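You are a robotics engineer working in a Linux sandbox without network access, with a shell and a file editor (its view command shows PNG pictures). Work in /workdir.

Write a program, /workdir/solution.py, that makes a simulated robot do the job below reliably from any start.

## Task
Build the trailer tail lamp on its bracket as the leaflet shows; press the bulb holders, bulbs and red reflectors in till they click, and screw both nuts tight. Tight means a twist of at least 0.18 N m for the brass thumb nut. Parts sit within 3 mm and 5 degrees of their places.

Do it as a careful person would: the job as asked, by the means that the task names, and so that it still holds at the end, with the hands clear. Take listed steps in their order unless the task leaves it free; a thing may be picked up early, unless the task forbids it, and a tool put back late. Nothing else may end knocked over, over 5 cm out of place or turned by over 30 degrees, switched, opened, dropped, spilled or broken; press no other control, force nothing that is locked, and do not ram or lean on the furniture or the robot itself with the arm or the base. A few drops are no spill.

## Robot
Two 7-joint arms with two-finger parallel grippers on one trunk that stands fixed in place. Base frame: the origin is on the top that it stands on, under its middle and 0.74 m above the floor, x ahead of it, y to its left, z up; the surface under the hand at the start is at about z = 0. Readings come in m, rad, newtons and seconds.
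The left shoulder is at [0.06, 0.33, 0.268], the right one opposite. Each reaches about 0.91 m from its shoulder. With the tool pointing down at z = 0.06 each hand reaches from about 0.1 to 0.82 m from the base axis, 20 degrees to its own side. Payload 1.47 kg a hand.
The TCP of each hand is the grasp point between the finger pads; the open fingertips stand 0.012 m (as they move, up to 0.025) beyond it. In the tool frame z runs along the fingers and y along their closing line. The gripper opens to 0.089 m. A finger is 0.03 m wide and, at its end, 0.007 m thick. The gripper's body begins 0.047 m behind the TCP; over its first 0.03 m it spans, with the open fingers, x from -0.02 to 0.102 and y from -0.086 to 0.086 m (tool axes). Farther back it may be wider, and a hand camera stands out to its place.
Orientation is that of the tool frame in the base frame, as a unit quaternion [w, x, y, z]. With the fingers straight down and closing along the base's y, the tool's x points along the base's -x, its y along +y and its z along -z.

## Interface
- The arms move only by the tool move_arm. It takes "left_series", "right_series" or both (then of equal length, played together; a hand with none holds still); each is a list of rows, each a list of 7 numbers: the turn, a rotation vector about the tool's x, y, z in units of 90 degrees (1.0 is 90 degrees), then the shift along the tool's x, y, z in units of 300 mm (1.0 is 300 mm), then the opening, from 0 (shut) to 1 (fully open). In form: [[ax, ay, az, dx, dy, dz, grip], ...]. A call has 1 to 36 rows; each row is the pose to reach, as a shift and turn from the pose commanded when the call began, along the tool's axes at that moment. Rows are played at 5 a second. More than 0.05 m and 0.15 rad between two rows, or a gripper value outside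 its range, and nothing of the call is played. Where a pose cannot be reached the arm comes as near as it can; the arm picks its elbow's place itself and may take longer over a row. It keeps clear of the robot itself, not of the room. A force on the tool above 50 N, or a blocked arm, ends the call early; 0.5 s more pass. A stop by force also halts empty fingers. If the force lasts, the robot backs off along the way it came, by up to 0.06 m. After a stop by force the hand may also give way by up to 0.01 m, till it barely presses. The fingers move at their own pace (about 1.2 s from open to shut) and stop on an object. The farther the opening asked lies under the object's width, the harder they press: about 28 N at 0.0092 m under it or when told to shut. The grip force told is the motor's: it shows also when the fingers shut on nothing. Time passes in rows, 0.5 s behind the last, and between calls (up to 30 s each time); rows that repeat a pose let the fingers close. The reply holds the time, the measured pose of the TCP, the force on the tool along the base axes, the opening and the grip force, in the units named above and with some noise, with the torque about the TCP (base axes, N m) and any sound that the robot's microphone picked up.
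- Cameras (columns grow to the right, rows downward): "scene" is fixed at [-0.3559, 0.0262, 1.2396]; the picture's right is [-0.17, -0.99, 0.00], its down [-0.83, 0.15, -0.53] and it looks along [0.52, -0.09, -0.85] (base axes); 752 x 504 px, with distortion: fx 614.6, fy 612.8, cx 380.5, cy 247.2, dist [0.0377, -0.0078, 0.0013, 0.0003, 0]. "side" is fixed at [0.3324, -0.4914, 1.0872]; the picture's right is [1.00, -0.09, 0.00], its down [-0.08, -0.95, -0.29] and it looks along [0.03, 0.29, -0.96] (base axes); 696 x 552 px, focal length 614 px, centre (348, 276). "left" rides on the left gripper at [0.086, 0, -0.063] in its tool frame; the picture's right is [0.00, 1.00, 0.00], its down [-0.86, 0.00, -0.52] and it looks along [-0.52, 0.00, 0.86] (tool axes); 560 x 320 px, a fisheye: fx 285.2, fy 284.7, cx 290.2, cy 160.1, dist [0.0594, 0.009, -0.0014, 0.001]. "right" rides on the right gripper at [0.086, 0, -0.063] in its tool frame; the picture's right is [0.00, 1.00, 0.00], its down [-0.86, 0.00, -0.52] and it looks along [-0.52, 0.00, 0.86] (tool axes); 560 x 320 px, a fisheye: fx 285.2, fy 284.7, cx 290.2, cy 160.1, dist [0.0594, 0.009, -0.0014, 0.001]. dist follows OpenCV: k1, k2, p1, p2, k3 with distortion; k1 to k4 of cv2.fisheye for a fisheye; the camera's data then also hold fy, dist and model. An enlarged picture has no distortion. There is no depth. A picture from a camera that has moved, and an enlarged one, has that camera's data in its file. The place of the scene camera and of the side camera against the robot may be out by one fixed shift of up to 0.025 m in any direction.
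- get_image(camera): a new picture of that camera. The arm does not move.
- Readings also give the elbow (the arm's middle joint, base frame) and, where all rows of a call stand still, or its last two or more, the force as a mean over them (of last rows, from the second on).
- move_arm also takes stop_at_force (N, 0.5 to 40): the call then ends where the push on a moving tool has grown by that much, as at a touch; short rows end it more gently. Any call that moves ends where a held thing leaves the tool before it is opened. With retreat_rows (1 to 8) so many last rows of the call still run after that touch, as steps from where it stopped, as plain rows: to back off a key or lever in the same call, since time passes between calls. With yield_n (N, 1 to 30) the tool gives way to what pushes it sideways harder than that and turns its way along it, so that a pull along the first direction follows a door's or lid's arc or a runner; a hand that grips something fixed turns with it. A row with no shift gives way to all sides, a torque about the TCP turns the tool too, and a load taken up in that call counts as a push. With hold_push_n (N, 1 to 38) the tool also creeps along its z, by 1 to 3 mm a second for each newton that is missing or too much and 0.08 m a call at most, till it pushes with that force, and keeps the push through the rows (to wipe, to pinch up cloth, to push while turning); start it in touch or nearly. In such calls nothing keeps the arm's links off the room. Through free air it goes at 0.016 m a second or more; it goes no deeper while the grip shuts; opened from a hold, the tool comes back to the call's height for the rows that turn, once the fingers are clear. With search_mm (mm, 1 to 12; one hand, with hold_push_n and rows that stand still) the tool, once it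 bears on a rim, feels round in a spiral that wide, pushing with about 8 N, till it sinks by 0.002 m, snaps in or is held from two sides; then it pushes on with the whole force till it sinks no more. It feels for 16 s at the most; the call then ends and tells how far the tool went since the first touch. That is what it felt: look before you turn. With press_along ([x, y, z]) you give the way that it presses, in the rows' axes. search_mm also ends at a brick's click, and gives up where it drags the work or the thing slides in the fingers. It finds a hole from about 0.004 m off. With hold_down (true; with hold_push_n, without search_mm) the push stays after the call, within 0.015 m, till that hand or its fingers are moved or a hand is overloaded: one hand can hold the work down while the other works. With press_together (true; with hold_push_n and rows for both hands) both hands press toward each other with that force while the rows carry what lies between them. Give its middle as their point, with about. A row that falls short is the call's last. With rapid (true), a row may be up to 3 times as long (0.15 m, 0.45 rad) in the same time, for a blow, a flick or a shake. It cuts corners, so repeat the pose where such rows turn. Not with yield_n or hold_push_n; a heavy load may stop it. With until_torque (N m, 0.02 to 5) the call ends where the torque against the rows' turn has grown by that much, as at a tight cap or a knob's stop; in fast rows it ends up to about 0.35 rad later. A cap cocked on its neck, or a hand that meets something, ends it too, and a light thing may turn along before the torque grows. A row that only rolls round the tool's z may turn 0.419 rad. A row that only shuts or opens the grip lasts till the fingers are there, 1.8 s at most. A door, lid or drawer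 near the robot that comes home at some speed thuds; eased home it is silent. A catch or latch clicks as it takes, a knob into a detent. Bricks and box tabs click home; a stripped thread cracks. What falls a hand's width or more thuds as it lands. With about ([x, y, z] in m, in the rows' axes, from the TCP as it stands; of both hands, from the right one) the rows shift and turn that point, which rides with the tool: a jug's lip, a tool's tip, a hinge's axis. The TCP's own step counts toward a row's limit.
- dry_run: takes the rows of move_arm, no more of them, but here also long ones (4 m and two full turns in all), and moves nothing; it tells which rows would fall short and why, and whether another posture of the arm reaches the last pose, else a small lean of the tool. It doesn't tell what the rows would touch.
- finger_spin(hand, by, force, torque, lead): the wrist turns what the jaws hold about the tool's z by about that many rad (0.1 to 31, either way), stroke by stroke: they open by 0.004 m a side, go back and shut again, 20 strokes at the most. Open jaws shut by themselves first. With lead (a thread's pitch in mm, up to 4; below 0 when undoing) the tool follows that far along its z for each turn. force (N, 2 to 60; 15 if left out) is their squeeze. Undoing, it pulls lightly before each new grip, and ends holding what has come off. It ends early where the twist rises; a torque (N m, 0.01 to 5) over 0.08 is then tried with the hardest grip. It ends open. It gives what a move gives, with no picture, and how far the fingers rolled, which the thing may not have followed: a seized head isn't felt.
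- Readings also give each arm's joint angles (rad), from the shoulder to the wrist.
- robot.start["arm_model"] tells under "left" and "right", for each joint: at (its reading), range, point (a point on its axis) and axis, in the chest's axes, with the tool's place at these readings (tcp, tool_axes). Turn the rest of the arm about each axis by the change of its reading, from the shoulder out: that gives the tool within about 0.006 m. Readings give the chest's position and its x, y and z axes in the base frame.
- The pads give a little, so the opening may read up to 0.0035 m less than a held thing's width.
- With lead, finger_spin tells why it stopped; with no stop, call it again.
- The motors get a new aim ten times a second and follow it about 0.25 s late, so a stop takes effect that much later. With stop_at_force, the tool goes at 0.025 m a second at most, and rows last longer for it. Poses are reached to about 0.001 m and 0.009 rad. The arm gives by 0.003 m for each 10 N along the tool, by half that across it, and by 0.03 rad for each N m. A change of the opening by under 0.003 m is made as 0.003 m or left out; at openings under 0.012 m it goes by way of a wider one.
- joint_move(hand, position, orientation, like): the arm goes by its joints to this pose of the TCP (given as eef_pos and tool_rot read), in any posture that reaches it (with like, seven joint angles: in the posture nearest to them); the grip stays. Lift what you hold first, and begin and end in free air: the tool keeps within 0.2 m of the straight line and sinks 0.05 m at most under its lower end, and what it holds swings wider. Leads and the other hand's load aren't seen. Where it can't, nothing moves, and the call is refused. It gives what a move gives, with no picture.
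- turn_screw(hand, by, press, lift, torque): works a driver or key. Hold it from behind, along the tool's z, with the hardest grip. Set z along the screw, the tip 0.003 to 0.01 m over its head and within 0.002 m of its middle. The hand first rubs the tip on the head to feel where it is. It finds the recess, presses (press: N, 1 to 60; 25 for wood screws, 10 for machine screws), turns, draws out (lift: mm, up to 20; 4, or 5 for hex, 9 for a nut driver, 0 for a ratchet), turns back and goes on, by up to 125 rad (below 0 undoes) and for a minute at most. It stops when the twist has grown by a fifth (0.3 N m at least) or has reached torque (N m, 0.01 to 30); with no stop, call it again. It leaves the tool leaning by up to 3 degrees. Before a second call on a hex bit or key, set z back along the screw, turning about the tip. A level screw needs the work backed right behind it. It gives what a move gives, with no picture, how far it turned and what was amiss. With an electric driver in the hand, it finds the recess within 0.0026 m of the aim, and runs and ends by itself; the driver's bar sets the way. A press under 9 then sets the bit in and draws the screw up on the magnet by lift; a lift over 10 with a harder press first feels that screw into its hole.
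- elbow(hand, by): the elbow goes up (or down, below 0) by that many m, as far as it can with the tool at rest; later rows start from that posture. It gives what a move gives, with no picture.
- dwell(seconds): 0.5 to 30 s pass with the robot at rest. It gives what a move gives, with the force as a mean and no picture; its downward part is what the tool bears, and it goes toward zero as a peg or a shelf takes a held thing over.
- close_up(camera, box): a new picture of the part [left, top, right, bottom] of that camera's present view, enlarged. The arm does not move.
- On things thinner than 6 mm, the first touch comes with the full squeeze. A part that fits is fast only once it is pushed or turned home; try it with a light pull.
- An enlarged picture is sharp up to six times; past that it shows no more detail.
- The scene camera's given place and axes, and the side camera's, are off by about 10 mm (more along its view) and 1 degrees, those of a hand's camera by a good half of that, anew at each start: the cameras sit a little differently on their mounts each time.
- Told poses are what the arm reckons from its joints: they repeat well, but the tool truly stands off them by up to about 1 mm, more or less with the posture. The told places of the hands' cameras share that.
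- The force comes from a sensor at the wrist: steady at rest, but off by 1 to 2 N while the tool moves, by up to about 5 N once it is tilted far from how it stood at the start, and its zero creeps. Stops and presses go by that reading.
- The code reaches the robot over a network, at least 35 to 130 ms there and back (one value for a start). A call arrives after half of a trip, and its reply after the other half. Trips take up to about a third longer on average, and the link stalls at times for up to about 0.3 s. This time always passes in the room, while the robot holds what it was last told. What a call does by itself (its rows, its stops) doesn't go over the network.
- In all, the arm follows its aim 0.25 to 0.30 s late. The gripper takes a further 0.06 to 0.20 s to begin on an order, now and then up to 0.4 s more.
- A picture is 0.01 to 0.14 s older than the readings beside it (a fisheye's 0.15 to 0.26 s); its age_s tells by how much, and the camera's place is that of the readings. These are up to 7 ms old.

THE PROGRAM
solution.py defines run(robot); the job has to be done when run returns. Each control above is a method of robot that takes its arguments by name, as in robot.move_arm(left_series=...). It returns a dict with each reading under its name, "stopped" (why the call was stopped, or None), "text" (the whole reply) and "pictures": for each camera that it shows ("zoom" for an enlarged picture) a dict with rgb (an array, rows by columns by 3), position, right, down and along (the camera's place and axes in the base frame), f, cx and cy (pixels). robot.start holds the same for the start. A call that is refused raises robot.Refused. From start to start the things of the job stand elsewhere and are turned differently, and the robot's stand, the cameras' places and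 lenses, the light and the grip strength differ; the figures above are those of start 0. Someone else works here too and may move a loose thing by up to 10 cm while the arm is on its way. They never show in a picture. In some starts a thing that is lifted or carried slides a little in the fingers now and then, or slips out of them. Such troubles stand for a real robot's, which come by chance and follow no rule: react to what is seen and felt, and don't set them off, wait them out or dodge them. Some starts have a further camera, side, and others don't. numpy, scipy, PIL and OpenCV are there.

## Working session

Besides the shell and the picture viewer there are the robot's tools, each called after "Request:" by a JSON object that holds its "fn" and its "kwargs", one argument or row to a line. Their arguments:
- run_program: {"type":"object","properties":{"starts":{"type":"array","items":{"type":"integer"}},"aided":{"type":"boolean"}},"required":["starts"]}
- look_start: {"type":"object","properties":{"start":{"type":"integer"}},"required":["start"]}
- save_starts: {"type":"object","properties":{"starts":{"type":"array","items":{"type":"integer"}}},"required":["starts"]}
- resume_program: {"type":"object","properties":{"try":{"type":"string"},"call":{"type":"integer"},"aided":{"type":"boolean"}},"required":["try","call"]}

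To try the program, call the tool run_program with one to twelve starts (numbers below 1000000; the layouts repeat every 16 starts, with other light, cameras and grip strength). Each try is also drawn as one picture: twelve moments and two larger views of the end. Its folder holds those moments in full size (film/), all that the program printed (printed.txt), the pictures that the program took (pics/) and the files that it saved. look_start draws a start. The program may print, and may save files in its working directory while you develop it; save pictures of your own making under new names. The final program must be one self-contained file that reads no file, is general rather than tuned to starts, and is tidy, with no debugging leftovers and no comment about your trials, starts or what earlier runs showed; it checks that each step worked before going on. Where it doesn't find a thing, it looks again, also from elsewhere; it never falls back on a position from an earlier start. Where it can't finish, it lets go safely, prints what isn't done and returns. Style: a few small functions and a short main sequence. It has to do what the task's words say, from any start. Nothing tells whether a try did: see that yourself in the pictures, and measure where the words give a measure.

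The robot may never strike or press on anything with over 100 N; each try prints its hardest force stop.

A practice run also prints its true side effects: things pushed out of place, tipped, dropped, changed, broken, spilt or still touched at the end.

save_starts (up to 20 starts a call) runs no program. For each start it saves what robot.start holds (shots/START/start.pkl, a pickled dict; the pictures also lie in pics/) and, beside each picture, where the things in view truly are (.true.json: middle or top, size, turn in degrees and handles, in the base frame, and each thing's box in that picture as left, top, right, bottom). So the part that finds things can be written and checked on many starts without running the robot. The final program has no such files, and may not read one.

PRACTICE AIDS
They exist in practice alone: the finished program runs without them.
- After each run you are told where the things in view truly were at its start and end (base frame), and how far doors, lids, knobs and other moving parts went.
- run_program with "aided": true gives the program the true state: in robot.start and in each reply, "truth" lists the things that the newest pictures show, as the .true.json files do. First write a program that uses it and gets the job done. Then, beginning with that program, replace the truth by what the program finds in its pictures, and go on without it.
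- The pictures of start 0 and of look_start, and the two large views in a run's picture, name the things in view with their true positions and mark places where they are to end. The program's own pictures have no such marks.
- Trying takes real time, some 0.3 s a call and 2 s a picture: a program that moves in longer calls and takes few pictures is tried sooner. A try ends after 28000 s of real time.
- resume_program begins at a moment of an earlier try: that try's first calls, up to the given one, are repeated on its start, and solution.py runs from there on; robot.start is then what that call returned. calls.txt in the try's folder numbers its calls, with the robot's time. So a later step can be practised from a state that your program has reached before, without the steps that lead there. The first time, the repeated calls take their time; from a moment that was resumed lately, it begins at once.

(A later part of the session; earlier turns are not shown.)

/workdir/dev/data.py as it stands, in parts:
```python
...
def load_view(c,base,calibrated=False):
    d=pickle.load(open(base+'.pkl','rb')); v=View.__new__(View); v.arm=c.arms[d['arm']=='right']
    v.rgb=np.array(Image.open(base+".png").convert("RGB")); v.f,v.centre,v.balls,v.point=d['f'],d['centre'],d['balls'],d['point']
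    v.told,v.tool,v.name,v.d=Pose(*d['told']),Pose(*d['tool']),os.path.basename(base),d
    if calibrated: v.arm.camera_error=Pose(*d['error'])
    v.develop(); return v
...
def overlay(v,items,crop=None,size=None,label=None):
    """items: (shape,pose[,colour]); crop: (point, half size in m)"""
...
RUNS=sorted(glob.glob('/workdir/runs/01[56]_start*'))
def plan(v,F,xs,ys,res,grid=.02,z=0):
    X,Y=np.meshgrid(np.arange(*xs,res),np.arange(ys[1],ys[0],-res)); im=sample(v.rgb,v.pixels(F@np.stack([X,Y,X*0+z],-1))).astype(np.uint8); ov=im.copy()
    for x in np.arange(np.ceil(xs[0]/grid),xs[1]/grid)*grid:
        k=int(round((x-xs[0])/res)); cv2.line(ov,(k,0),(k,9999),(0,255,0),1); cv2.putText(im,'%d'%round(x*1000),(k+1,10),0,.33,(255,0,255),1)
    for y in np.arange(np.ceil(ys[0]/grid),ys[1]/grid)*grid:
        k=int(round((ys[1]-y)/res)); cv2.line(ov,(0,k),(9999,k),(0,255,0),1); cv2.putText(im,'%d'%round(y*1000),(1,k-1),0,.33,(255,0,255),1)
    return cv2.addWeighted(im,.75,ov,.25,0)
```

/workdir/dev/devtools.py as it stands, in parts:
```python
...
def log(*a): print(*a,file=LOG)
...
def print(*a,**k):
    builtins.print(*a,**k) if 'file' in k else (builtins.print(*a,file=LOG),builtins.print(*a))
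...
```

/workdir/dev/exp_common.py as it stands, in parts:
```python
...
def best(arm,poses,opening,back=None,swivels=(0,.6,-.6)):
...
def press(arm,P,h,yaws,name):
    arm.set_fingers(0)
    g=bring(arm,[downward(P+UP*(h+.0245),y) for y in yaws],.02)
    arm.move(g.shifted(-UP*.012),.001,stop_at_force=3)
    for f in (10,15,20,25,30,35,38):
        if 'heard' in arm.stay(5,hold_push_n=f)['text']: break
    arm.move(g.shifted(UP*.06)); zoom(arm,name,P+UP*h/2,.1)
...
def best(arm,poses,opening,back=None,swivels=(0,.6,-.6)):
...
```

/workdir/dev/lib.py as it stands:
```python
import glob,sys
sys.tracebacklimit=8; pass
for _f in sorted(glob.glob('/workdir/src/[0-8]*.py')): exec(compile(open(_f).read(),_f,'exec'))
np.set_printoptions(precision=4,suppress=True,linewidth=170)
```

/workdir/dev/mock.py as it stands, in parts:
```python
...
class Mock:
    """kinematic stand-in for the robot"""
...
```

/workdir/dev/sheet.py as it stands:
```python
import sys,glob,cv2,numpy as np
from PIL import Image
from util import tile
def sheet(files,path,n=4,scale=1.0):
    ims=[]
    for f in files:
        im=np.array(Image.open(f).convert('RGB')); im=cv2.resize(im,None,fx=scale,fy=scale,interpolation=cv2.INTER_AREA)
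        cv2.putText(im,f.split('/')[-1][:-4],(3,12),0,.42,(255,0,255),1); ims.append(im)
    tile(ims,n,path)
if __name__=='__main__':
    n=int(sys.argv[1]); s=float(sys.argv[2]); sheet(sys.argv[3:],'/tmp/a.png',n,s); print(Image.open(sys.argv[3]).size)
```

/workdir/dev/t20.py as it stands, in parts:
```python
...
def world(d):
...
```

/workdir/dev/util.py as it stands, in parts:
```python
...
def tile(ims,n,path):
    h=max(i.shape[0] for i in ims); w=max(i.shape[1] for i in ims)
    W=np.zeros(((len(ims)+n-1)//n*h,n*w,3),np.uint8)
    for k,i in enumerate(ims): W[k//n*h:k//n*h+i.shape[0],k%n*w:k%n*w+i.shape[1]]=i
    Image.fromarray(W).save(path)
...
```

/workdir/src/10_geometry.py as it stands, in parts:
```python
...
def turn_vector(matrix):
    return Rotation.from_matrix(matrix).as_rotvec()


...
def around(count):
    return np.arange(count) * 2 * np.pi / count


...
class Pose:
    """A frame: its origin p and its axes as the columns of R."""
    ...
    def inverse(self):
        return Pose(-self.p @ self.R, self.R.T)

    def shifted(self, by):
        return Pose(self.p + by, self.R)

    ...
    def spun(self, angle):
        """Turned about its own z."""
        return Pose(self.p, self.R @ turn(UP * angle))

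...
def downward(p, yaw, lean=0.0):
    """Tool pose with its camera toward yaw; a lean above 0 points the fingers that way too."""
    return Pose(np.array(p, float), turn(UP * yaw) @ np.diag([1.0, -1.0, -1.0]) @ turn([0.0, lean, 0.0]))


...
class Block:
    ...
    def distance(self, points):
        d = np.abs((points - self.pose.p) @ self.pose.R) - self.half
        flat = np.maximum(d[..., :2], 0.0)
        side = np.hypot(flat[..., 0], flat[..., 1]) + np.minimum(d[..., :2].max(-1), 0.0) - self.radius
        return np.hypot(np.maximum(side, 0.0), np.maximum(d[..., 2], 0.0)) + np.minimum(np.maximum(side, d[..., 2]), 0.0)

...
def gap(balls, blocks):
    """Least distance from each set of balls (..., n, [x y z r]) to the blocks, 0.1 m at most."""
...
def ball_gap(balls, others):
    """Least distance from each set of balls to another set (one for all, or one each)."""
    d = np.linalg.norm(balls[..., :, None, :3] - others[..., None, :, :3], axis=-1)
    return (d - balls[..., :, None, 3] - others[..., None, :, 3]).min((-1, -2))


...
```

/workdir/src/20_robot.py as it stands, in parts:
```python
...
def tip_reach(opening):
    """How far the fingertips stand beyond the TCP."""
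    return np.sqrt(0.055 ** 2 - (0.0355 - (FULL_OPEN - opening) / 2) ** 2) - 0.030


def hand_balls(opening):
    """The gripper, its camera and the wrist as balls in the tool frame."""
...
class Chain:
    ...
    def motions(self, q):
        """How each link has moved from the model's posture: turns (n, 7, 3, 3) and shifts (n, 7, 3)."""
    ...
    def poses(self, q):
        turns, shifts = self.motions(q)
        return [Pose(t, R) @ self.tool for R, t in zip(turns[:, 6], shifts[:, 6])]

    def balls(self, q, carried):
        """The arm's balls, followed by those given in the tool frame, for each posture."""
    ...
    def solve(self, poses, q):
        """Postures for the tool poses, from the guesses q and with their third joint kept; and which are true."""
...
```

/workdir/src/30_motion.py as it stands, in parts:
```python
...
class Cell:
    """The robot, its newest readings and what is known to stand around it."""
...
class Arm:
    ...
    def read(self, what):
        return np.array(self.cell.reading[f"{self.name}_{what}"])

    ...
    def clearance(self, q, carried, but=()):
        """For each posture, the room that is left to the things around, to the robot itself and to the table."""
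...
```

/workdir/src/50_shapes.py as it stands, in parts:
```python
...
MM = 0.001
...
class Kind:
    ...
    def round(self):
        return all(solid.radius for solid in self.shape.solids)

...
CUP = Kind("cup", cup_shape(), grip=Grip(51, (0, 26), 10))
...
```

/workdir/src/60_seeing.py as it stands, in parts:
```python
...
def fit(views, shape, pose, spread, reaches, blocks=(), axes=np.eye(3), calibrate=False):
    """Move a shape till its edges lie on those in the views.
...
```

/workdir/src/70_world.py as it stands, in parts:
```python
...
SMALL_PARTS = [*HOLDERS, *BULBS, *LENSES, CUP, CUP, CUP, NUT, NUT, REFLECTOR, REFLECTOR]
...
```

```bash
cd /workdir; tail -22 runs/018_start2/log.txt | cut -c1-200; grep -A2 "yield test" runs/018_start8/log.txt | cut -c1-250; cat > dev/t21.py <<'EOF'
exec(open('lib.py').read()); import pickle
from mock import Mock
from scipy.optimize import nnls
A,B=[],[]
for d,s in(('018_start2',2),('018_start8',8)):
    c=Cell(Mock(s,globals()))
    for r in pickle.load(open(f'../runs/{d}/press.pkl','rb')):
        ch=c.arms[r['arm']=='right'].chain; turns,shifts=ch.motions(r['q'][None]); P,aim=Pose(*r['pose']),Pose(*r['aim'])
        axes=np.einsum("nkij,kj->nki",turns,ch.axes)[0]; pts=(np.einsum("nkij,kj->nki",turns,ch.points)+shifts)[0]; J=np.c_[np.cross(axes,P.p-pts),axes]
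        W=np.r_[r['F'],r['T']]
        if r['tag']=='free': W0=W
        dx=np.r_[P.p-aim.p,turn_vector(P.R@aim.R.T)]; tau=J@(W-W0)
        print(r['tag'].ljust(6),r['q'].round(2) if r['tag']=='free' else '',(dx*1000).round(1),(W-W0).round(2))
        if r['tag']=='load': w=np.array([1,1,1,.3,.3,.3]); A.append((J*tau[:,None]).T*w[:,None]); B.append(dx*w)
A,B=np.vstack(A),np.concatenate(B); x,res=nnls(A,B); print(x,1/(x+1e-9)); print(((A@x-B).reshape(-1,6)*1000).round(1))
EOF
cd dev; python3 t21.py
```

```text
  [4] 12s joint l  p[0.4414,0.2088,0.3903] F[-0.1,0.6,0.0] w0.012 
  [5] 14s joint l  p[0.1704,0.1128,0.0747] F[0.1,0.2,0.1] w0.012 
  [6] 16s move_ l  p[0.1702,0.1127,0.0311] F[-0.2,0.2,0.1] w0.012 
  [7] 18s move_ l {'stop_at_force': 2} p[0.1702,0.1122,0.025] F[0.1,0.0,0.4] w0.012 stopped in row 6 (left hand): FORCE
  [8] 19s move_ l  p[0.1701,0.1123,0.025] F[0.1,0.0,0.3] w0.012 
  [9] 21s move_ l  p[0.17,0.1123,0.025] F[0.9,3.6,9.3] w0.012 
  [10] 23s move_ l  p[0.17,0.1123,0.025] F[-0.4,2.2,16.2] w0.012 
  [11] 25s move_ l  p[0.1699,0.1123,0.0249] F[-1.0,3.2,24.3] w0.0125 
  [12] 27s move_ l  p[0.1703,0.1123,0.0249] F[-3.7,1.2,24.0] w0.0125 
  [13] 29s move_ l  p[0.1699,0.1124,0.025] F[-1.4,-1.4,21.6] w0.0125 
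  [14] 31s move_ l  p[0.1699,0.1123,0.0249] F[-2.7,1.8,31.3] w0.0125 
  [15] 33s move_ l  p[0.1702,0.1123,0.025] F[0.1,0.0,0.5] w0.012 
yield test 0.26
  [16] 38s move_ l {'hold_push_n': 25,'yield_n': 1.5} p[0.1703,0.1123,0.0249] F[1.0,0.3,23.9] w0.0125 
   tilt [ 0.      0.     -0.0028] drift [ 0.1  0.1 -0.1]
  [17] 40s move_ l  p[0.1685,0.118,0.0848] F[0.0,0.0,0.0] w0.012 
  [18] 40s move_ l  p[0.1686,0.1179,0.0851] F[-0.2,-0.2,0.1] w0.012 
  [19] 50s joint l  p[-0.0483,0.117,0.283] F[-0.1,-0.3,0.3] w0.012 
  [20] 52s joint l  p[-0.1638,0.098,0.1644] F[0.0,0.0,0.1] w0.012 
  [21] joint_move REFUSED it found no way there; nothing moved {'position': [-0.183, -0.015, 0.075], 'like': [2.184, 0.104, 0.0, 2.412, -0.0, 0.626, 1.398]}
  [22] 53s joint l  p[-0.2323,0.0631,0.11] F[0.2,-0.1,0.6] w0.012 
  [23] joint_move REFUSED it found no way there; nothing moved {'position': [-0.183, -0.015, 0.075], 'like': [2.184, 0.104, 0.0, 2.412, -0.0, 0.626, 1.398]}
yield test 0.26
  [17] 39s move_ r {'hold_push_n': 25,'yield_n': 1.5} p[0.2412,-0.4899,0.0251] F[-0.6,-0.5,24.9] w0.0124 
   tilt [ 0.0011 -0.0026 -0.0005] drift [-0.7  0.5 -0.3]
--
yield test 0.42
  [33] 71s move_ r {'hold_push_n': 25,'yield_n': 1.5} p[0.2211,0.0719,0.0247] F[0.0,-1.3,24.9] w0.0128 
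   tilt [-0.002  0.    -0.002] drift [ 0.2  1.2 -0.6]
--
yield test 0.56
  [48] 103s move_ r {'hold_push_n': 25,'yield_n': 1.5} p[0.6014,-0.5099,0.0251] F[0.1,-0.6,23.7] w0.0124 
   tilt [-0.0008 -0.0018 -0.0005] drift [-0.1 -0.4  0. ]
--
yield test 0.68
  [62] 130s move_ r {'hold_push_n': 25,'yield_n': 1.5} p[0.7027,-0.4895,0.0249] F[-0.6,-0.4,26.2] w0.0124 
   tilt [-0.0008 -0.0018 -0.0031] drift [ 1.7  0.5 -0.2]
free   [ 1.08 -0.3   0.03  3.04  0.01  0.4   2.66] [-0.4  0.4  0.2  1.4 -4.2  0. ] [0. 0. 0. 0. 0. 0.]
touch   [-0.1  0.1  0.  -0.  -2.8 -0. ] [ 0.1  -0.05  0.4   0.02  0.05 -0.01]
load    [ 0.3 -0.8  3.   0.   0.   0. ] [ 0.97  3.62  9.34  0.07  0.09 -0.03]
load    [ 1.2 -2.6  6.  -1.4 -1.4 -0. ] [-0.41  2.26 16.3   0.19  0.14 -0.01]
load    [ 2.  -4.4  8.9 -1.4 -1.4 -0. ] [-1.02  3.19 24.3   0.29  0.17  0.  ]
load    [ 1.  -5.   8.9 -4.2  1.4 -0. ] [-3.71  1.12 24.19  0.26  0.3   0.03]
load    [ 2.6 -5.6  9.  -4.2 -4.2 -0. ] [-1.72 -1.41 21.77  0.27  0.18  0.03]
load    [ 2.9 -6.1 11.9 -2.8 -2.8 -0. ] [-2.62  1.87 31.34  0.38  0.22  0.03]
back    [ 0.   0.1  0.  -0.  -2.8 -0. ] [ 0.    0.1   0.79  0.02  0.05 -0.01]
yield   [0. 0. 0. 0. 0. 0.] [-0.56  1.7  23.84  0.08  0.03 -0.02]
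free   [-0.7  -0.31 -0.04  3.05 -0.03  0.4   0.08] [ 0.4 -0.4  0.3  0.8  1.8 -0.5] [0. 0. 0. 0. 0. 0.]
touch   [ 0.   0.1 -0.1  0.   0.   0. ] [-0.28 -0.18  0.93 -0.02 -0.07 -0.01]
load    [ 0.5 -0.5  2.9  1.1 -2.6  0. ] [ 1.46 -0.69  7.47  0.04 -0.04  0.  ]
load    [ 2.  -1.8  5.9 -1.5 -3.7  0. ] [-0.98 -0.44 15.97  0.1   0.04  0.  ]
load    [ 3.5 -3.1  8.9 -1.5 -3.7  0. ] [ 0.3  -0.2  22.8   0.2   0.13  0.  ]
load    [ 2.8 -3.9  8.8 -5.2 -2.2  0. ] [-1.98 -2.85 25.04  0.13  0.25  0.06]
load    [ 4.6 -4.   8.9 -4.9 -6.6  0. ] [ 2.22 -2.15 23.61  0.2   0.12  0.  ]
load    [ 4.9 -4.4 11.9 -0.4 -6.3  0. ] [ 1.14 -0.67 29.35  0.32  0.22  0.  ]
back    [-0.5  0.6 -0.2 -0.8 -1.8 -1.8] [-0.18 -1.37  3.52 -0.04 -0.04 -0.02]
yield   [0. 0. 0. 0. 0. 0.] [-1.42  0.74 24.19 -0.05 -0.04  0.01]
free   [ 1.18  0.24  0.01  2.39 -0.    0.51  1.19] [-0.2  0.1  0.8  0.   0.  -2. ] [0. 0. 0. 0. 0. 0.]
touch   [ 0.  -0.1  0.   0.   0.   0. ] [-0.23 -0.11  0.36 -0.02 -0.05  0.  ]
load    [ 0.4  0.9  3.   2.  -0.  -0. ] [-0.67 -0.27  5.94 -0.09 -0.04 -0.01]
load    [ 1.1  2.8  6.   4.  -2.  -0. ] [-0.93 -0.68 11.62 -0.16  0.01 -0.02]
load    [ 1.9  4.2  8.9  8.  -2.   0. ] [ 0.29 -0.37 16.66 -0.12  0.04 -0.01]
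load    [ 3.3  3.7  8.9  8.  -4.  -2. ] [ 2.51 -0.79 16.43 -0.13  0.03  0.07]
load    [ 2.4  4.7  8.7 12.  -2.  -2. ] [ 1.15  1.23 15.56 -0.05  0.06 -0.01]
load    [ 2.6  5.2 11.7 14.  -2.  -2. ] [-0.02 -0.86 22.24 -0.12  0.09 -0.02]
back    [ 0.  -0.8 -0.2  0.   0.   0. ] [-0.07 -0.53  0.95 -0.01 -0.03 -0.01]
yield   [0. 0. 0. 0. 0. 0.] [-0.8  -2.11 23.37 -0.05  0.04  0.  ]
free   [-0.35  0.6   0.03  1.82 -0.02  0.73 -2.66] [-0.   0.1  0.3  1.8 -0.8 -0.5] [0. 0. 0. 0. 0. 0.]
touch   [0. 0. 0. 0. 0. 0.] [-0.45 -0.06  0.49  0.03 -0.03  0.  ]
load    [ 0.9 -0.4  2.9 -2.6 -1.1 -0. ] [ 0.05 -0.18  4.96  0.02 -0.01 -0.01]
load    [ 2.8 -1.   5.9 -1.5 -3.7 -0. ] [ 0.14 -0.09  8.91  0.06  0.06 -0.01]
load    [ 4.5 -1.7  8.9 -3.1 -7.4 -0. ] [ 1.48 -1.2  12.12  0.07  0.08  0.01]
load    [  4.   -3.1   9.   -6.4 -10.3  -0. ] [ 2.7  -2.37 11.43  0.01  0.04  0.02]
load    [  5.4  -2.6   9.2  -5.4 -12.9  -0. ] [ 4.21 -2.19 10.79  0.05 -0.03  0.02]
load    [  5.8  -2.7  12.1  -2.  -10.   -0. ] [ 1.72 -1.18 16.04  0.12  0.09  0.01]
back    [-0.9 -0.3  0.2  0.   0.   0. ] [-0.26  0.14  1.36  0.01 -0.05  0.01]
yield   [0. 0. 0. 0. 0. 0.] [-2.52  0.4  22.89  0.05 -0.06  0.02]
free   [-0.27  0.89  0.03  1.3  -0.03  0.96 -2.59] [-0.2 -0.1  0.2  4.5  0.3 -2.3] [0. 0. 0. 0. 0. 0.]
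touch   [ 0.1  0.1  0.   1.1 -2.6 -0. ] [-0.19  0.21  0.59 -0.05 -0.03  0.  ]
load    [ 1.   0.1  3.  -1.5 -3.7  1.8] [ 0.61 -0.4   4.07 -0.06 -0.01 -0.01]
load    [ 2.6 -0.6  6.  -0.5 -6.3  1.8] [ 1.36 -0.66  7.11 -0.02  0.04  0.  ]
load    [  4.4  -1.1   9.   -4.6 -11.1  -0.8] [ 3.25 -1.94  9.64 -0.05  0.04  0.03]
load    [  4.   -2.5   9.   -7.2 -12.2   1.8] [ 3.19 -3.06  9.56 -0.07  0.06  0.05]
load    [  4.9  -1.8   9.1  -2.4 -16.3   1.8] [ 4.42 -1.79  9.23  0.01 -0.02  0.  ]
load    [  5.3  -1.9  12.1  -3.2 -18.2   1.8] [ 3.69 -2.14 13.06  0.02  0.03  0.01]
back    [-0.1  0.8  0.1 -0.8 -1.8 -0.8] [-0.62  0.2   1.61 -0.04 -0.01 -0.01]
yield   [0. 0. 0. 0. 0. 0.] [-1.94  0.75 22.55  0.    0.09  0.02]
[0.     0.0016 0.0018 0.001  0.0041 0.     0.0109] [1.0000e+09 6.3716e+02 5.6604e+02 1.0255e+03 2.4172e+02 1.0000e+09 9.1883e+01]
[[ 0.3 -0.1 -2.2 -0.9 -0.4  0.1]
 [ 0.1  0.1 -4.  -1.7 -0.7  0. ]
 [-0.   0.7 -5.9 -2.7 -1.2  0. ]
 [ 0.8  1.1 -5.8 -2.  -2.1  0. ]
 [-0.4  1.1 -5.5 -2.4 -0.6  0. ]
 [-0.2  0.9 -7.7 -3.5 -1.4  0.1]
 [ 1.2 -1.1 -1.3 -1.5 -0.6 -0. ]
 [ 0.5 -0.6 -3.5 -1.4 -1.1 -0.1]
 [ 0.4 -0.4 -5.2 -2.4 -2.2 -0. ]
 [ 1.5  0.  -4.8 -1.5 -2.9  0.1]
 [ 0.3 -0.3 -4.4 -1.9 -2.  -0.1]
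 [ 0.3 -0.2 -7.  -3.6 -2.5 -0. ]
 [ 0.1  0.7 -0.9  0.8 -0.6  0.1]
 [-0.1  0.3 -2.   1.6 -0.5  0. ]
 [ 0.2  0.4 -2.7  1.9 -1.2 -0.1]
 [-0.3  0.7 -2.7  1.9 -0.9  0.4]
 [-0.1  0.2 -2.3  0.9 -1.3  0.4]
 [ 0.   0.9 -3.6  1.5 -1.8  0.4]
 [ 0.8 -0.3  0.3  0.1 -1.4 -0.1]
 [ 0.3  0.  -0.3 -0.6 -2.  -0. ]
 [ 0.1 -0.3 -0.6 -0.8 -2.4 -0.1]
 [ 0.7  0.5 -0.5 -0.1 -1.6 -0.1]
 [-0.3  0.4 -0.5 -0.3 -1.  -0. ]
 [ 0.3  0.4 -1.3 -1.6 -3.  -0.1]
 [ 0.7 -0.7  0.7 -0.2 -0.7 -0.6]
 [ 0.4 -0.4  0.5 -0.8 -1.3 -0.6]
 [ 0.  -0.9  0.5 -0.3 -1.3  0.3]
 [ 0.2 -0.3  0.5 -0.  -0.9 -0.5]
 [-0.3  0.1  0.6 -0.8  0.1 -0.6]
 [ 0.5 -0.4  0.4 -1.1 -0.7 -0.6]]
```

```bash
cd /workdir && grep -h REFUSED runs/0*/log.txt | sed 's/.*REFUSED//' | sort | uniq -c | sort -rn | cut -c1-220 | head -30; cat > dev/t22.py <<'EOF'
exec(open('lib.py').read()); import pickle
from mock import Mock
c=Cell(Mock(15,globals())); a=c.arms[0]; print(a.chain.low,a.chain.high); print(a.chain.points, a.chain.axes,a.chain.at)
for b in c.arms: b.rest=np.array([0,-.5,0,1.3,0,1.7,0.])
for q in ([-1.93, -.639, .7, 3.089, 1.244, 1.321, -2.633],[2.184, 0.104, 0.0, 2.412, -0.0, 0.626, 1.398]):
    q=np.array([q]); B=a.chain.balls(q,hand_balls(.036))[0]; print(a.clearance(q,hand_balls(.036))); 
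    for b in B[B[:,3]>.02]: print(b.round(3),[round(float(k.distance(b[None,:3])[0]-b[3]),3) for k in c.own[:4]+c.own[7:]])
EOF
cd dev; python3 t22.py
```

```text
     25  it found no way there; nothing moved {'position': [0.242, 0.455, 0.079], 'like': [-1.93, -0.639, 0.7, 3.089, 1.244, 1.321, -2.633]}
     12  it found no way there; nothing moved {'position': [0.269, 0.443, 0.095], 'like': [-1.337, -0.958, 0.7, 3.094, 1.131, 1.1, 1.196]}
      2  it found no way there; nothing moved {'position': [-0.183, -0.015, 0.075], 'like': [2.184, 0.104, 0.0, 2.412, -0.0, 0.626, 1.398]}
      1  it found no way there; nothing moved {'position': [0.318, 0.414, 0.138], 'like': [-1.299, -1.065, 0.636, 3.093, 1.322, 1.267, 1.506]}
      1  it found no way there; nothing moved {'position': [0.316, 0.435, 0.117], 'like': [-1.309, -0.909, 0.664, 3.085, 1.371, 1.107, 1.16]}
      1  it found no way there; nothing moved {'position': [0.315, 0.39, 0.107], 'like': [-1.359, -0.742, 0.688, 3.009, 1.255, 1.246, -2.288]}
      1  it found no way there; nothing moved {'position': [0.306, 0.466, 0.13], 'like': [-1.378, -0.948, 0.629, 3.072, 1.32, 1.091, 0.686]}
      1  it found no way there; nothing moved {'position': [0.3, 0.466, 0.127], 'like': [-1.447, -0.831, 0.516, 3.081, 1.334, 1.153, 0.63]}
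      1  it found no way there; nothing moved {'position': [0.294, 0.433, 0.112], 'like': [-1.332, -1.028, 0.708, 3.094, 1.25, 1.177, 1.157]}
      1  it found no way there; nothing moved {'position': [0.291, 0.507, 0.148], 'like': [-1.81, -0.655, 0.49, 3.059, 1.459, 1.373, -2.182]}
      1  it found no way there; nothing moved {'position': [0.29, 0.501, 0.122], 'like': [-1.776, -0.55, 0.508, 3.077, 1.513, 1.281, -2.359]}
      1  it found no way there; nothing moved {'position': [0.284, 0.416, 0.099], 'like': [-1.623, -0.68, 0.658, 3.05, 1.24, 1.335, -2.465]}
      1  it found no way there; nothing moved {'position': [0.251, 0.427, 0.109], 'like': [-1.384, -1.116, 0.705, 3.073, 0.999, 1.312, 0.797]}
      1  it found no way there; nothing moved {'position': [0.245, 0.476, 0.098], 'like': [-1.839, -0.804, 0.648, 3.091, 1.246, 1.317, -2.937]}
      1  it found no way there; nothing moved {'position': [0.197, -0.287, 0.21], 'like': [0.306, -1.36, 0.0, 2.933, 0.0, 1.569, 1.8]}
      1  it found no way there; nothing moved {'position': [0.192, 0.349, 0.229], 'like': [0.408, -1.342, 0.0, 2.884, -0.278, 1.717, 1.954]}
      1  it found no way there; nothing moved {'position': [0.169, 0.412, 0.226], 'like': [-0.644, -1.373, 0.0, 2.89, -0.0, 1.624, 1.45]}
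      1  it found no way there; nothing moved {'position': [0.069, -0.184, 0.313], 'like': [0.832, -0.278, 0.608, 2.218, 0.601, 0.716, -1.302]}
      1  it found no way there; nothing moved {'position': [0.016, 0.165, 0.211], 'like': [0.841, -1.545, 0.0, 3.069, 0.594, 1.725, -1.716]}
      1  it found no way there; nothing moved {'position': [-0.038, -0.135, 0.229], 'like': [1.65, 0.0, 0.0, 2.065, 0.341, 1.077, -1.654]}
      1  it found no way there; nothing moved {'position': [-0.018, -0.135, 0.226], 'like': [1.737, 0.012, 0.0, 2.034, -0.0, 1.096, 1.737]}
[-3.0543 -2.0246 -3.0543 -0.0524 -3.0543 -1.6581 -3.0543] [3.0543 2.0595 3.0543 3.1591 3.0543 3.1067 3.0543]
[[0.06   0.33   0.268 ]
 [0.06   0.33   0.268 ]
 [0.0026 0.2397 0.5408]
 [0.0459 0.264  0.5579]
 [0.3372 0.4571 0.5241]
 [0.3372 0.4571 0.5241]
 [0.3989 0.5015 0.4271]] [[ 0.      0.     -1.    ]
 [-0.8441  0.5362  0.    ]
 [ 0.1958  0.3083 -0.9309]
 [-0.5318  0.831   0.1633]
 [-0.7717 -0.5549  0.3107]
 [-0.5837  0.812   0.0003]
 [-0.0001 -0.0005  1.    ]] [-1.0048 -0.3739  0.4636  2.2286  0.1723  1.2545  2.5183]
[[0.1    0.0281 0.0527]]
[0.088 0.341 0.268 0.062] [0.291, 0.282, 0.282, 0.493, 0.194, 0.006, 0.153]
[0.032 0.319 0.268 0.062] [0.265, 0.263, 0.246, 0.471, 0.194, 0.006, 0.151]
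[0.078 0.281 0.339 0.062] [0.288, 0.274, 0.231, 0.404, 0.265, 0.077, 0.223]
[0.094 0.24  0.397 0.062] [0.313, 0.292, 0.211, 0.342, 0.325, 0.141, 0.288]
[0.109 0.199 0.456 0.062] [0.349, 0.323, 0.199, 0.286, 0.389, 0.21, 0.356]
[0.142 0.208 0.527 0.08 ] [0.406, 0.377, 0.224, 0.236, 0.442, 0.262, 0.409]
[0.16  0.309 0.512 0.056] [0.465, 0.438, 0.329, 0.329, 0.446, 0.261, 0.412]
[0.147 0.35  0.459 0.056] [0.443, 0.42, 0.346, 0.379, 0.392, 0.207, 0.357]
[0.134 0.391 0.406 0.056] [0.429, 0.411, 0.367, 0.434, 0.339, 0.156, 0.304]
[0.121 0.433 0.353 0.056] [0.425, 0.412, 0.393, 0.492, 0.289, 0.113, 0.258]
[0.108 0.474 0.299 0.058] [0.428, 0.421, 0.42, 0.55, 0.242, 0.086, 0.218]
[0.249 0.452 0.195 0.022] [0.456, 0.437, 0.48, 0.702, 0.221, 0.156, 0.232]
[0.151 0.495 0.121 0.024] [0.445, 0.442, 0.474, 0.745, 0.141, 0.117, 0.155]
[0.207 0.501 0.128 0.026] [0.468, 0.458, 0.496, 0.758, 0.173, 0.152, 0.194]
[0.196 0.475 0.128 0.026] [0.44, 0.431, 0.468, 0.741, 0.152, 0.126, 0.17]
[0.184 0.45  0.128 0.026] [0.412, 0.403, 0.44, 0.725, 0.133, 0.1, 0.147]
[0.178 0.505 0.156 0.034] [0.457, 0.449, 0.483, 0.721, 0.172, 0.13, 0.182]
[0.162 0.468 0.156 0.034] [0.417, 0.41, 0.444, 0.696, 0.146, 0.091, 0.149]
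[0.144 0.498 0.184 0.046] [0.433, 0.428, 0.457, 0.673, 0.166, 0.095, 0.164]
[0.121 0.508 0.209 0.046] [0.442, 0.44, 0.462, 0.654, 0.187, 0.096, 0.179]
[0.098 0.518 0.233 0.046] [0.454, 0.453, 0.468, 0.636, 0.21, 0.103, 0.199]
[0.075 0.529 0.258 0.046] [0.468, 0.469, 0.474, 0.62, 0.234, 0.117, 0.221]
[[0.1    0.0123 0.0503]]
[0.035 0.347 0.268 0.062] [0.289, 0.288, 0.274, 0.484, 0.194, 0.006, 0.151]
[0.085 0.313 0.268 0.062] [0.267, 0.258, 0.254, 0.48, 0.194, 0.006, 0.152]
[0.055 0.323 0.355 0.062] [0.325, 0.316, 0.262, 0.402, 0.281, 0.093, 0.238]
[0.05  0.316 0.428 0.062] [0.375, 0.363, 0.262, 0.339, 0.354, 0.166, 0.311]
[0.046 0.31  0.501 0.062] [0.431, 0.416, 0.262, 0.28, 0.427, 0.239, 0.384]
[0.012 0.262 0.554 0.08 ] [0.435, 0.419, 0.193, 0.184, 0.462, 0.276, 0.421]
[-0.047  0.178  0.544  0.056] [0.422, 0.401, 0.116, 0.159, 0.49, 0.315, 0.449]
[-0.07   0.145  0.488  0.056] [0.362, 0.338, 0.073, 0.202, 0.447, 0.283, 0.408]
[-0.093  0.113  0.433  0.056] [0.305, 0.276, 0.037, 0.252, 0.411, 0.263, 0.373]
[-0.116  0.08   0.377  0.056] [0.25, 0.215, 0.013, 0.307, 0.382, 0.258, 0.348]
[-0.139  0.047  0.322  0.058] [0.198, 0.155, 0.012, 0.36, 0.361, 0.265, 0.33]
[-0.121 -0.077  0.15   0.022] [0.092, 0.036, 0.089, 0.568, 0.384, 0.377, 0.383]
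[-0.211  0.013  0.175  0.024] [0.161, 0.092, 0.142, 0.541, 0.365, 0.346, 0.342]
[-0.163  0.005  0.145  0.026] [0.102, 0.033, 0.102, 0.569, 0.33, 0.321, 0.316]
[-0.183 -0.015  0.145  0.026] [0.12, 0.05, 0.121, 0.569, 0.356, 0.349, 0.342]
[-0.203 -0.035  0.145  0.026] [0.141, 0.068, 0.143, 0.569, 0.382, 0.377, 0.368]
[-0.169 -0.001  0.185  0.034] [0.121, 0.058, 0.088, 0.521, 0.346, 0.321, 0.328]
[-0.197 -0.029  0.185  0.034] [0.146, 0.077, 0.118, 0.521, 0.381, 0.361, 0.364]
[-0.183 -0.015  0.225  0.046] [0.147, 0.087, 0.08, 0.469, 0.371, 0.33, 0.349]
[-0.183 -0.015  0.26   0.046] [0.174, 0.119, 0.071, 0.434, 0.389, 0.334, 0.366]
[-0.183 -0.015  0.295  0.046] [0.203, 0.151, 0.061, 0.399, 0.41, 0.341, 0.384]
[-0.183 -0.015  0.33   0.046] [0.233, 0.184, 0.052, 0.364, 0.433, 0.351, 0.405]
```

```bash
cd /workdir && cat > dev/t22.py <<'EOF'
exec(open('lib.py').read()); import pickle,re
from mock import Mock
c=Cell(Mock(15,globals()))
def meas(a,q,w=.036):
    q=np.array([q]); B=a.chain.balls(q,hand_balls(w))[0]; big=B[:,3]>.02; W=B[10:][big[10:]]
    sh=a.chain.shoulder; seg=lambda P:np.linalg.norm(P[:,:3]-np.c_[np.tile(sh[:2],(len(P),1)),np.clip(P[:,2],0,.268)],axis=1)-P[:,3]
    return np.array([ball_gap(W[None],B[None,:2])[0],ball_gap(W[None],B[None,2:5])[0],seg(W).min(),seg(B[10:11]).min(),gap(B[None,2:],c.own[:4])[0]])
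R=set()
for f in glob.glob('../runs/01[5-9]*/log.txt'):
    for m in re.finditer(r"REFUSED.*'position': (\[.*?\]), 'like': (\[.*?\])",open(f).read()): R.add((m[1],m[2]))
for p,q in sorted(R):
    p,q=eval(p),eval(q); a=min(c.arms,key=lambda a:np.linalg.norm(a.chain.poses(np.array([q]))[0].p-p)); print('REF',meas(a,q).round(3),np.round(q,1))
A=[]
for f in glob.glob('../runs/01[5-9]*/v*.pkl'):
    d=pickle.load(open(f,'rb')); a=c.arms[d['arm']=='right']; q=d['reading'][a.name+'_joint angles']; A.append(np.r_[meas(a,q),q])
A=np.unique(np.array(A).round(3),axis=0)
for k in range(5):
    print(k); print(A[np.argsort(A[:,k])[:4]].round(3))
EOF
cd dev; python3 t22.py
```

```text
REF [0.327 0.274 0.388 0.388 0.032] [ 1.7  0.   0.   2.  -0.   1.1  1.7]
REF [0.319 0.272 0.38  0.38  0.047] [ 1.6  0.   0.   2.1  0.3  1.1 -1.7]
REF [0.231 0.219 0.292 0.292 0.012] [ 2.2  0.1  0.   2.4 -0.   0.6  1.4]
REF [0.009 0.083 0.088 0.103 0.1  ] [ 0.8 -1.5  0.   3.1  0.6  1.7 -1.7]
REF [0.266 0.253 0.343 0.343 0.096] [ 0.8 -0.3  0.6  2.2  0.6  0.7 -1.3]
REF [0.028 0.108 0.087 0.156 0.084] [-0.6 -1.4  0.   2.9 -0.   1.6  1.4]
REF [0.012 0.098 0.081 0.158 0.1  ] [ 0.4 -1.3  0.   2.9 -0.3  1.7  2. ]
REF [0.031 0.11  0.091 0.143 0.1  ] [ 0.3 -1.4  0.   2.9  0.   1.6  1.8]
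REF [0.018 0.079 0.097 0.097 0.1  ] [-1.9 -0.6  0.7  3.1  1.2  1.3 -2.6]
REF [0.019 0.078 0.096 0.096 0.1  ] [-1.8 -0.8  0.6  3.1  1.2  1.3 -2.9]
REF [0.023 0.082 0.101 0.101 0.056] [-1.4 -1.1  0.7  3.1  1.   1.3  0.8]
REF [0.017 0.078 0.095 0.095 0.077] [-1.3 -1.   0.7  3.1  1.1  1.1  1.2]
REF [0.03  0.086 0.108 0.108 0.1  ] [-1.6 -0.7  0.7  3.   1.2  1.3 -2.5]
REF [0.027 0.081 0.1   0.1   0.1  ] [-1.8 -0.6  0.5  3.1  1.5  1.3 -2.4]
REF [0.032 0.085 0.105 0.105 0.1  ] [-1.8 -0.7  0.5  3.1  1.5  1.4 -2.2]
REF [0.017 0.078 0.095 0.095 0.063] [-1.3 -1.   0.7  3.1  1.2  1.2  1.2]
REF [0.025 0.08  0.099 0.099 0.1  ] [-1.4 -0.8  0.5  3.1  1.3  1.2  0.6]
REF [0.025 0.082 0.102 0.102 0.085] [-1.4 -0.9  0.6  3.1  1.3  1.1  0.7]
REF [0.041 0.094 0.12  0.12  0.1  ] [-1.4 -0.7  0.7  3.   1.3  1.2 -2.3]
REF [0.02  0.08  0.098 0.098 0.083] [-1.3 -0.9  0.7  3.1  1.4  1.1  1.2]
REF [0.019 0.078 0.095 0.095 0.05 ] [-1.3 -1.1  0.6  3.1  1.3  1.3  1.5]
0
[[ 0.007  0.091  0.078  0.154  0.1    0.18  -0.646  0.014  2.897 -0.178  1.463  2.878]
 [ 0.01   0.098  0.079  0.14   0.1    0.113 -0.915  0.038  2.944 -0.086  1.389  2.779]
 [ 0.011  0.072  0.095  0.228  0.05  -1.426 -1.21   0.689  2.644  0.466  1.848  2.519]
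 [ 0.023  0.094  0.081  0.154  0.1    1.499 -1.421  0.016  2.897  0.017  1.667 -0.068]]
1
[[ 0.011  0.072  0.095  0.228  0.05  -1.426 -1.21   0.689  2.644  0.466  1.848  2.519]
 [ 0.024  0.076  0.097  0.205  0.1    0.347 -0.747 -0.014  2.721  0.183  1.738 -2.824]
 [ 0.024  0.076  0.097  0.205  0.1    0.337 -0.747 -0.007  2.721  0.183  1.738 -2.826]
 [ 0.025  0.076  0.098  0.206  0.1    0.342 -0.75  -0.007  2.719  0.185  1.738 -2.824]]
2
[[ 0.007  0.091  0.078  0.154  0.1    0.18  -0.646  0.014  2.897 -0.178  1.463  2.878]
 [ 0.01   0.098  0.079  0.14   0.1    0.113 -0.915  0.038  2.944 -0.086  1.389  2.779]
 [ 0.023  0.094  0.081  0.154  0.1    1.499 -1.421  0.016  2.897  0.017  1.667 -0.068]
 [ 0.023  0.095  0.081  0.153  0.1    1.499 -1.419  0.021  2.899  0.023  1.663 -0.068]]
3
[[ 0.035  0.077  0.094  0.094  0.093  1.018 -0.485  0.007  3.098 -0.237 -0.075  0.216]
 [ 0.056  0.092  0.116  0.116  0.1   -0.644 -0.646 -0.017  3.023  0.927  0.433 -1.454]
 [ 0.057  0.092  0.117  0.117  0.1   -0.614 -0.637 -0.002  3.021  0.948  0.41  -1.44 ]
 [ 0.06   0.094  0.119  0.119  0.1    0.49  -0.791  0.002  3.012  0.066  0.321 -0.089]]
4
[[ 0.09   0.133  0.153  0.247  0.013 -1.321 -1.22  -0.017  2.576 -0.021  1.785 -0.288]
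 [ 0.098  0.138  0.161  0.249  0.014 -1.264 -1.182 -0.019  2.567 -0.019  1.758 -0.227]
 [ 0.16   0.198  0.227  0.265  0.016  1.333 -0.396  0.016  2.51   0.435  1.478 -2.461]
 [ 0.213  0.25   0.297  0.338  0.017  1.293 -0.74   0.682  2.236  0.436  1.529 -2.375]]
```

```bash
cd /workdir && cat > dev/t23.py <<'EOF'
exec(open('t20.py').read().split('def job')[0])
c=world(RUNS[1]); print(c.lamp.p,c.lamp.yaw,[a.rest for a in c.arms])
rng=np.random.default_rng(0)
for name,u,v,top,w in(('red holder',0,0,.0325,.012),('white holder',.062,0,.0325,.012),('white bulb',.062,0,.0635,0),('nut',.12,0,.069,.036),('refl',.12,-.066,.018,.016)):
    p=c.lamp@[u,v,top+tip_reach(w)]; print(name,p)
    for a in c.arms:
        n=600; tools=[downward(p,y) for y in rng.uniform(-3.14,3.14,n)]; q=rng.uniform(a.chain.low,a.chain.high,(n,7))
        for _ in range(3): q,ok=a.chain.solve(tools,q)
        q=q[ok]
        if not len(q): print('  ',a.name,'none'); continue
        cl=a.clearance(q,hand_balls(w),c.parts[:1]); good=(cl[:,0]>0)&(cl[:,2]>0); q,cl=q[good],cl[good]; seen=[]
        for k in np.argsort(-cl[:,1]):
            if all(np.abs(q[k,:6]-s).max()>.9 for s in seen) and len(seen)<4: seen.append(q[k,:6]); print('  ',a.name,q[k].round(2),cl[k].round(3))
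EOF
cd dev; python3 t23.py
```

```text
[ 0.2205 -0.2494  0.    ] -1.5719935893562613 [array([-0.5, -0.5,  0. ,  1.3,  0. ,  1.7,  0. ]), array([-0.5, -0.5,  0. ,  1.3,  0. ,  1.7,  0. ])]
red holder [ 0.2205 -0.2494  0.0574]
   left [ 1.61  0.68 -0.38  1.64  0.31  0.88  0.45] [0.08  0.    0.032]
   left [-2.45 -0.81 -2.37  1.62 -0.65  0.99 -1.82] [0.079 0.    0.032]
   left [ 0.59  0.91  0.95  1.6  -0.82  1.07  1.6 ] [0.078 0.    0.032]
   left [-1.56 -0.67  2.81  1.65  0.27  0.87 -1.28] [0.078 0.    0.032]
   right [-0.18 -0.13  0.58  2.74 -2.99 -0.52  1.09] [0.081 0.065 0.032]
   right [ 2.96  0.14 -2.56  2.74 -2.99 -0.52  2.13] [0.078 0.065 0.032]
   right [ 1.34 -0.16 -0.77  2.75  2.91 -0.52  2.29] [0.079 0.06  0.032]
   right [-1.59  0.21  2.21  2.76  2.8  -0.54 -2.8 ] [0.078 0.056 0.032]
white holder [ 0.2205 -0.3114  0.0574]
   left [-2.27 -1.   -2.41  1.26 -0.67  1.13 -1.09] [ 0.087 -0.009  0.032]
   left [ 0.96  0.94  0.56  1.27 -0.51  1.08  0.85] [ 0.086 -0.009  0.032]
   left [ 0.68  1.7   1.87  1.21 -1.81  1.8  -2.42] [ 0.091 -0.009  0.032]
   left [-2.45 -1.73 -1.23  1.21 -1.85  1.83  2.18] [ 0.089 -0.009  0.032]
   right [ 0.58 -0.19 -0.4   2.8   2.99 -0.51  2.16] [0.084 0.053 0.032]
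   right [-0.41 -0.19  0.45  2.8  -2.97 -0.52  0.67] [0.093 0.051 0.032]
   right [ 2.66  0.2  -2.64  2.81 -2.95 -0.52 -2.07] [0.089 0.049 0.032]
   right [-2.43  0.2   2.63  2.81  2.95 -0.52  2.57] [0.08  0.049 0.032]
white bulb [ 0.2205 -0.3114  0.0878]
   left [ 0.75  1.08  1.02  1.22 -0.9   1.3  -2.42] [ 0.1   -0.01   0.063]
   left [-2.09 -0.85 -2.71  1.26 -0.36  1.1  -1.9 ] [ 0.1   -0.01   0.063]
   left [-2.48 -1.53 -1.44  1.18 -1.58  1.71  1.05] [ 0.1   -0.01   0.063]
   left [ 0.79  1.85  2.22  1.21 -2.12  2.03  2.92] [ 0.1   -0.01   0.063]
   right [-0.31 -0.29  0.33  2.78 -2.98 -0.64  1.9 ] [0.1   0.054 0.063]
   right [ 0.71 -0.32 -0.47  2.79  2.91 -0.65  1.85] [0.1   0.049 0.063]
   right [-2.43  0.32  2.67  2.79  2.91 -0.65  1.13] [0.1   0.049 0.063]
   right [ 2.04  0.56 -2.25  2.84 -2.51 -0.78  1.74] [0.1   0.036 0.063]
nut [ 0.2204 -0.3694  0.0933]
   left [ 1.09  1.47  1.62  0.5  -1.56  1.68 -1.61] [ 0.062 -0.004  0.069]
   left [-2.05 -1.47 -1.53  0.5  -1.56  1.68 -1.09] [ 0.06  -0.004  0.069]
   left [ 1.16  1.25  0.69  0.56 -0.66  1.45  1.63] [ 0.062 -0.009  0.069]
   left [-1.98 -1.25 -2.45  0.56 -0.66  1.45  1.21] [ 0.061 -0.009  0.069]
   right [ 0.18 -0.3  -0.34  2.77  2.98 -0.66 -2.33] [0.061 0.058 0.069]
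   right [-0.64 -0.3   0.32  2.76 -2.99 -0.66  1.74] [0.062 0.054 0.069]
   right [ 2.26  0.33 -2.64  2.77 -2.89 -0.68 -1.38] [0.061 0.051 0.069]
   right [-2.88  0.31  2.75  2.77  2.95 -0.67  1.61] [0.071 0.05  0.069]
refl [ 0.1544 -0.3694  0.043 ]
   left [-2.14 -1.52 -1.61  0.8  -1.51  1.58  1.81] [ 0.045 -0.068  0.018]
   left [ 1.    1.51  1.53  0.8  -1.5   1.58  1.4 ] [ 0.047 -0.068  0.018]
   left [ 1.16  1.88  2.48  0.85 -2.46  1.95  2.2 ] [ 0.048 -0.077  0.018]
   left [-1.97 -1.18 -2.54  0.86 -0.59  1.24  1.66] [ 0.045 -0.079  0.018]
   right [ 2.35  0.34 -2.88  3.01 -2.95 -0.47  0.83] [ 0.059 -0.003  0.018]
   right [-0.01 -0.34 -0.26  3.01  2.95 -0.47  2.12] [ 0.052 -0.006  0.018]
   right [-0.82 -0.35  0.28  3.01 -2.93 -0.47  2.77] [ 0.046 -0.009  0.018]
   right [-2.72  0.43  2.61  3.04  2.7  -0.51 -2.64] [ 0.045 -0.015  0.018]
```

```bash
cd /workdir/dev && grep -B3 "^check_load" ../runs/017_start2/log.txt ../runs/017_start8/log.txt ../runs/017_start15/log.txt| grep picture | awk '{print $1,$3}' | tr '\n' ' '; python3 sheet.py 4 0.6 ../runs/017_start2/v0{172,220,255,291,360,368,371,374,383}.png ../runs/017_start8/v0{140,208,231}.png; ls ../runs/017_start2/v0{1,2,3}*.png | tr -d '\n' | sed 's/..\/runs\/017_start2\//  /g; s/.png//g' | cut -c1-1200
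```

```text
../runs/017_start2/log.txt- v0135 ../runs/017_start2/log.txt- v0172 ../runs/017_start2/log.txt- v0219 ../runs/017_start2/log.txt- v0253 ../runs/017_start2/log.txt- v0290 ../runs/017_start2/log.txt- v0315 ../runs/017_start2/log.txt- v0338 ../runs/017_start2/log.txt- v0360 ../runs/017_start8/log.txt- v0079 ../runs/017_start8/log.txt- v0102 ../runs/017_start8/log.txt- v0140 ../runs/017_start8/log.txt- v0208 ../runs/017_start15/log.txt- v0082 ../runs/017_start15/log.txt- v0104 ../runs/017_start15/log.txt- v0138 ../runs/017_start15/log.txt- v0195 ../runs/017_start15/log.txt- v0231 ../runs/017_start15/log.txt- v0250 ../runs/017_start15/log.txt- v0272   v0101  v0104  v0107  v0110  v0113  v0116  v0120  v0123  v0127  v0135  v0143  v0148  v0159  v0164  v0172  v0181  v0185  v0189  v0193  v0206  v0210  v0219  v0227  v0242  v0246  v0253  v0262  v0277  v0281  v0290  v0299  v0306  v0315  v0323  v0328  v0338  v0346  v0353  v0360  v0368  v0371  v0374  v0377  v0380  v0383  v0386  v0389  v0392  v0395  v0398Traceback (most recent call last):
  File "/workdir/dev/sheet.py", line 11, in <module>
    n=int(sys.argv[1]); s=float(sys.argv[2]); sheet(sys.argv[3:],'/tmp/a.png',n,s); print(Image.open(sys.argv[3]).size)
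                                              ~~~~~^^^^^^^^^^^^^^^^^^^^^^^^^^^^^^^
  File "/workdir/dev/sheet.py", line 7, in sheet
    im=np.array(Image.open(f).convert('RGB')); im=cv2.resize(im,None,fx=scale,fy=scale,interpolation=cv2.INTER_AREA)
                ~~~~~~~~~~^^^
    fp = builtins.open(filename, "rb")
FileNotFoundError: [Errno 2] No such file or directory: '../runs/017_start2/v0220.png'
```

```bash
cd /workdir/dev && python3 sheet.py 4 0.6 ../runs/017_start2/v0{172,219,253,290,360,368,371,374,383}.png ../runs/017_start8/v0{140,208,231}.png
```

```text
(560, 560)
```

View /tmp/a.png

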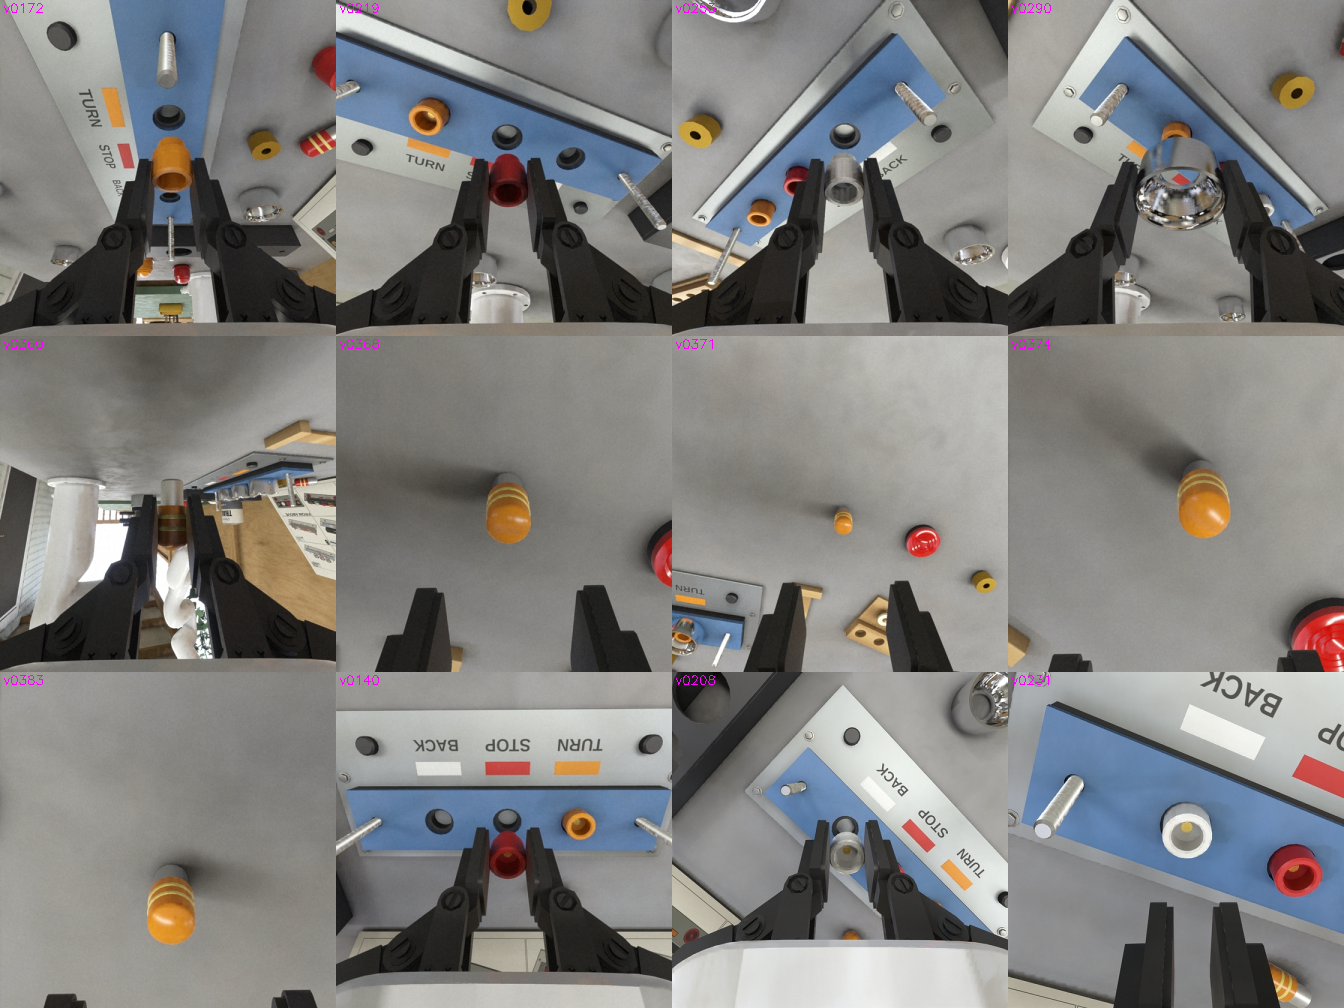

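```bash
cd /workdir/dev && cat > t24.py <<'EOF'
exec(open('data.py').read()); import re
ims=[]
for d in sorted(glob.glob('../runs/017_start*')):
    s=int(d.split('start')[-1]); c=Cell(Mock(s%16,globals())); L=open(d+'/log.txt').read().split('\n')
    for i,l in enumerate(L):
        if l.startswith('plan_next'): plan=l
        if l.startswith('check_load') and 'gasket' not in plan and len(ims)<15:
            v=load_view(c,d+'/'+L[i-1].split()[-1],True); kind=next(k for k in SMALL_PARTS if plan.split('== ')[1].startswith(k.name))
            hp=np.array(plan.split('hold [')[1].split(']')[0].split(),float); 
            mid=v.tool.inverse()@v.point; best=None
            for lean in around(32)[:17]:
                for sp in (0,np.pi):
                    h=Pose(hp,downward([0,0,0],0,lean).R).spun(sp).inverse(); e=np.linalg.norm(h@kind.shape.middle-mid)+.01*(v.tool@h).tilt
                    if not best or e<best[0]: best=e,h
            h=best[1]; h=h.shifted(mid-h@kind.shape.middle); P=v.tool@h
            Q=fit([v],kind.shape,P,[0.002,0.0003,0.001,0.003,0.02,0.003],np.array([3,2,1.5,1,.6,.4])*MM,axes=v.tool.R)
            ims.append(overlay(v,[(kind.shape,P,(0,255,255)),(kind.shape,Q)],(v.point,.036 if kind is CUP else .026),270,f'{s} {v.name} {((Q.p-P.p)@v.tool.R*1000).round(1)}'))
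tile(ims,5,'/tmp/a.png')
EOF
python3 t24.py
```

```text
(no output)
```

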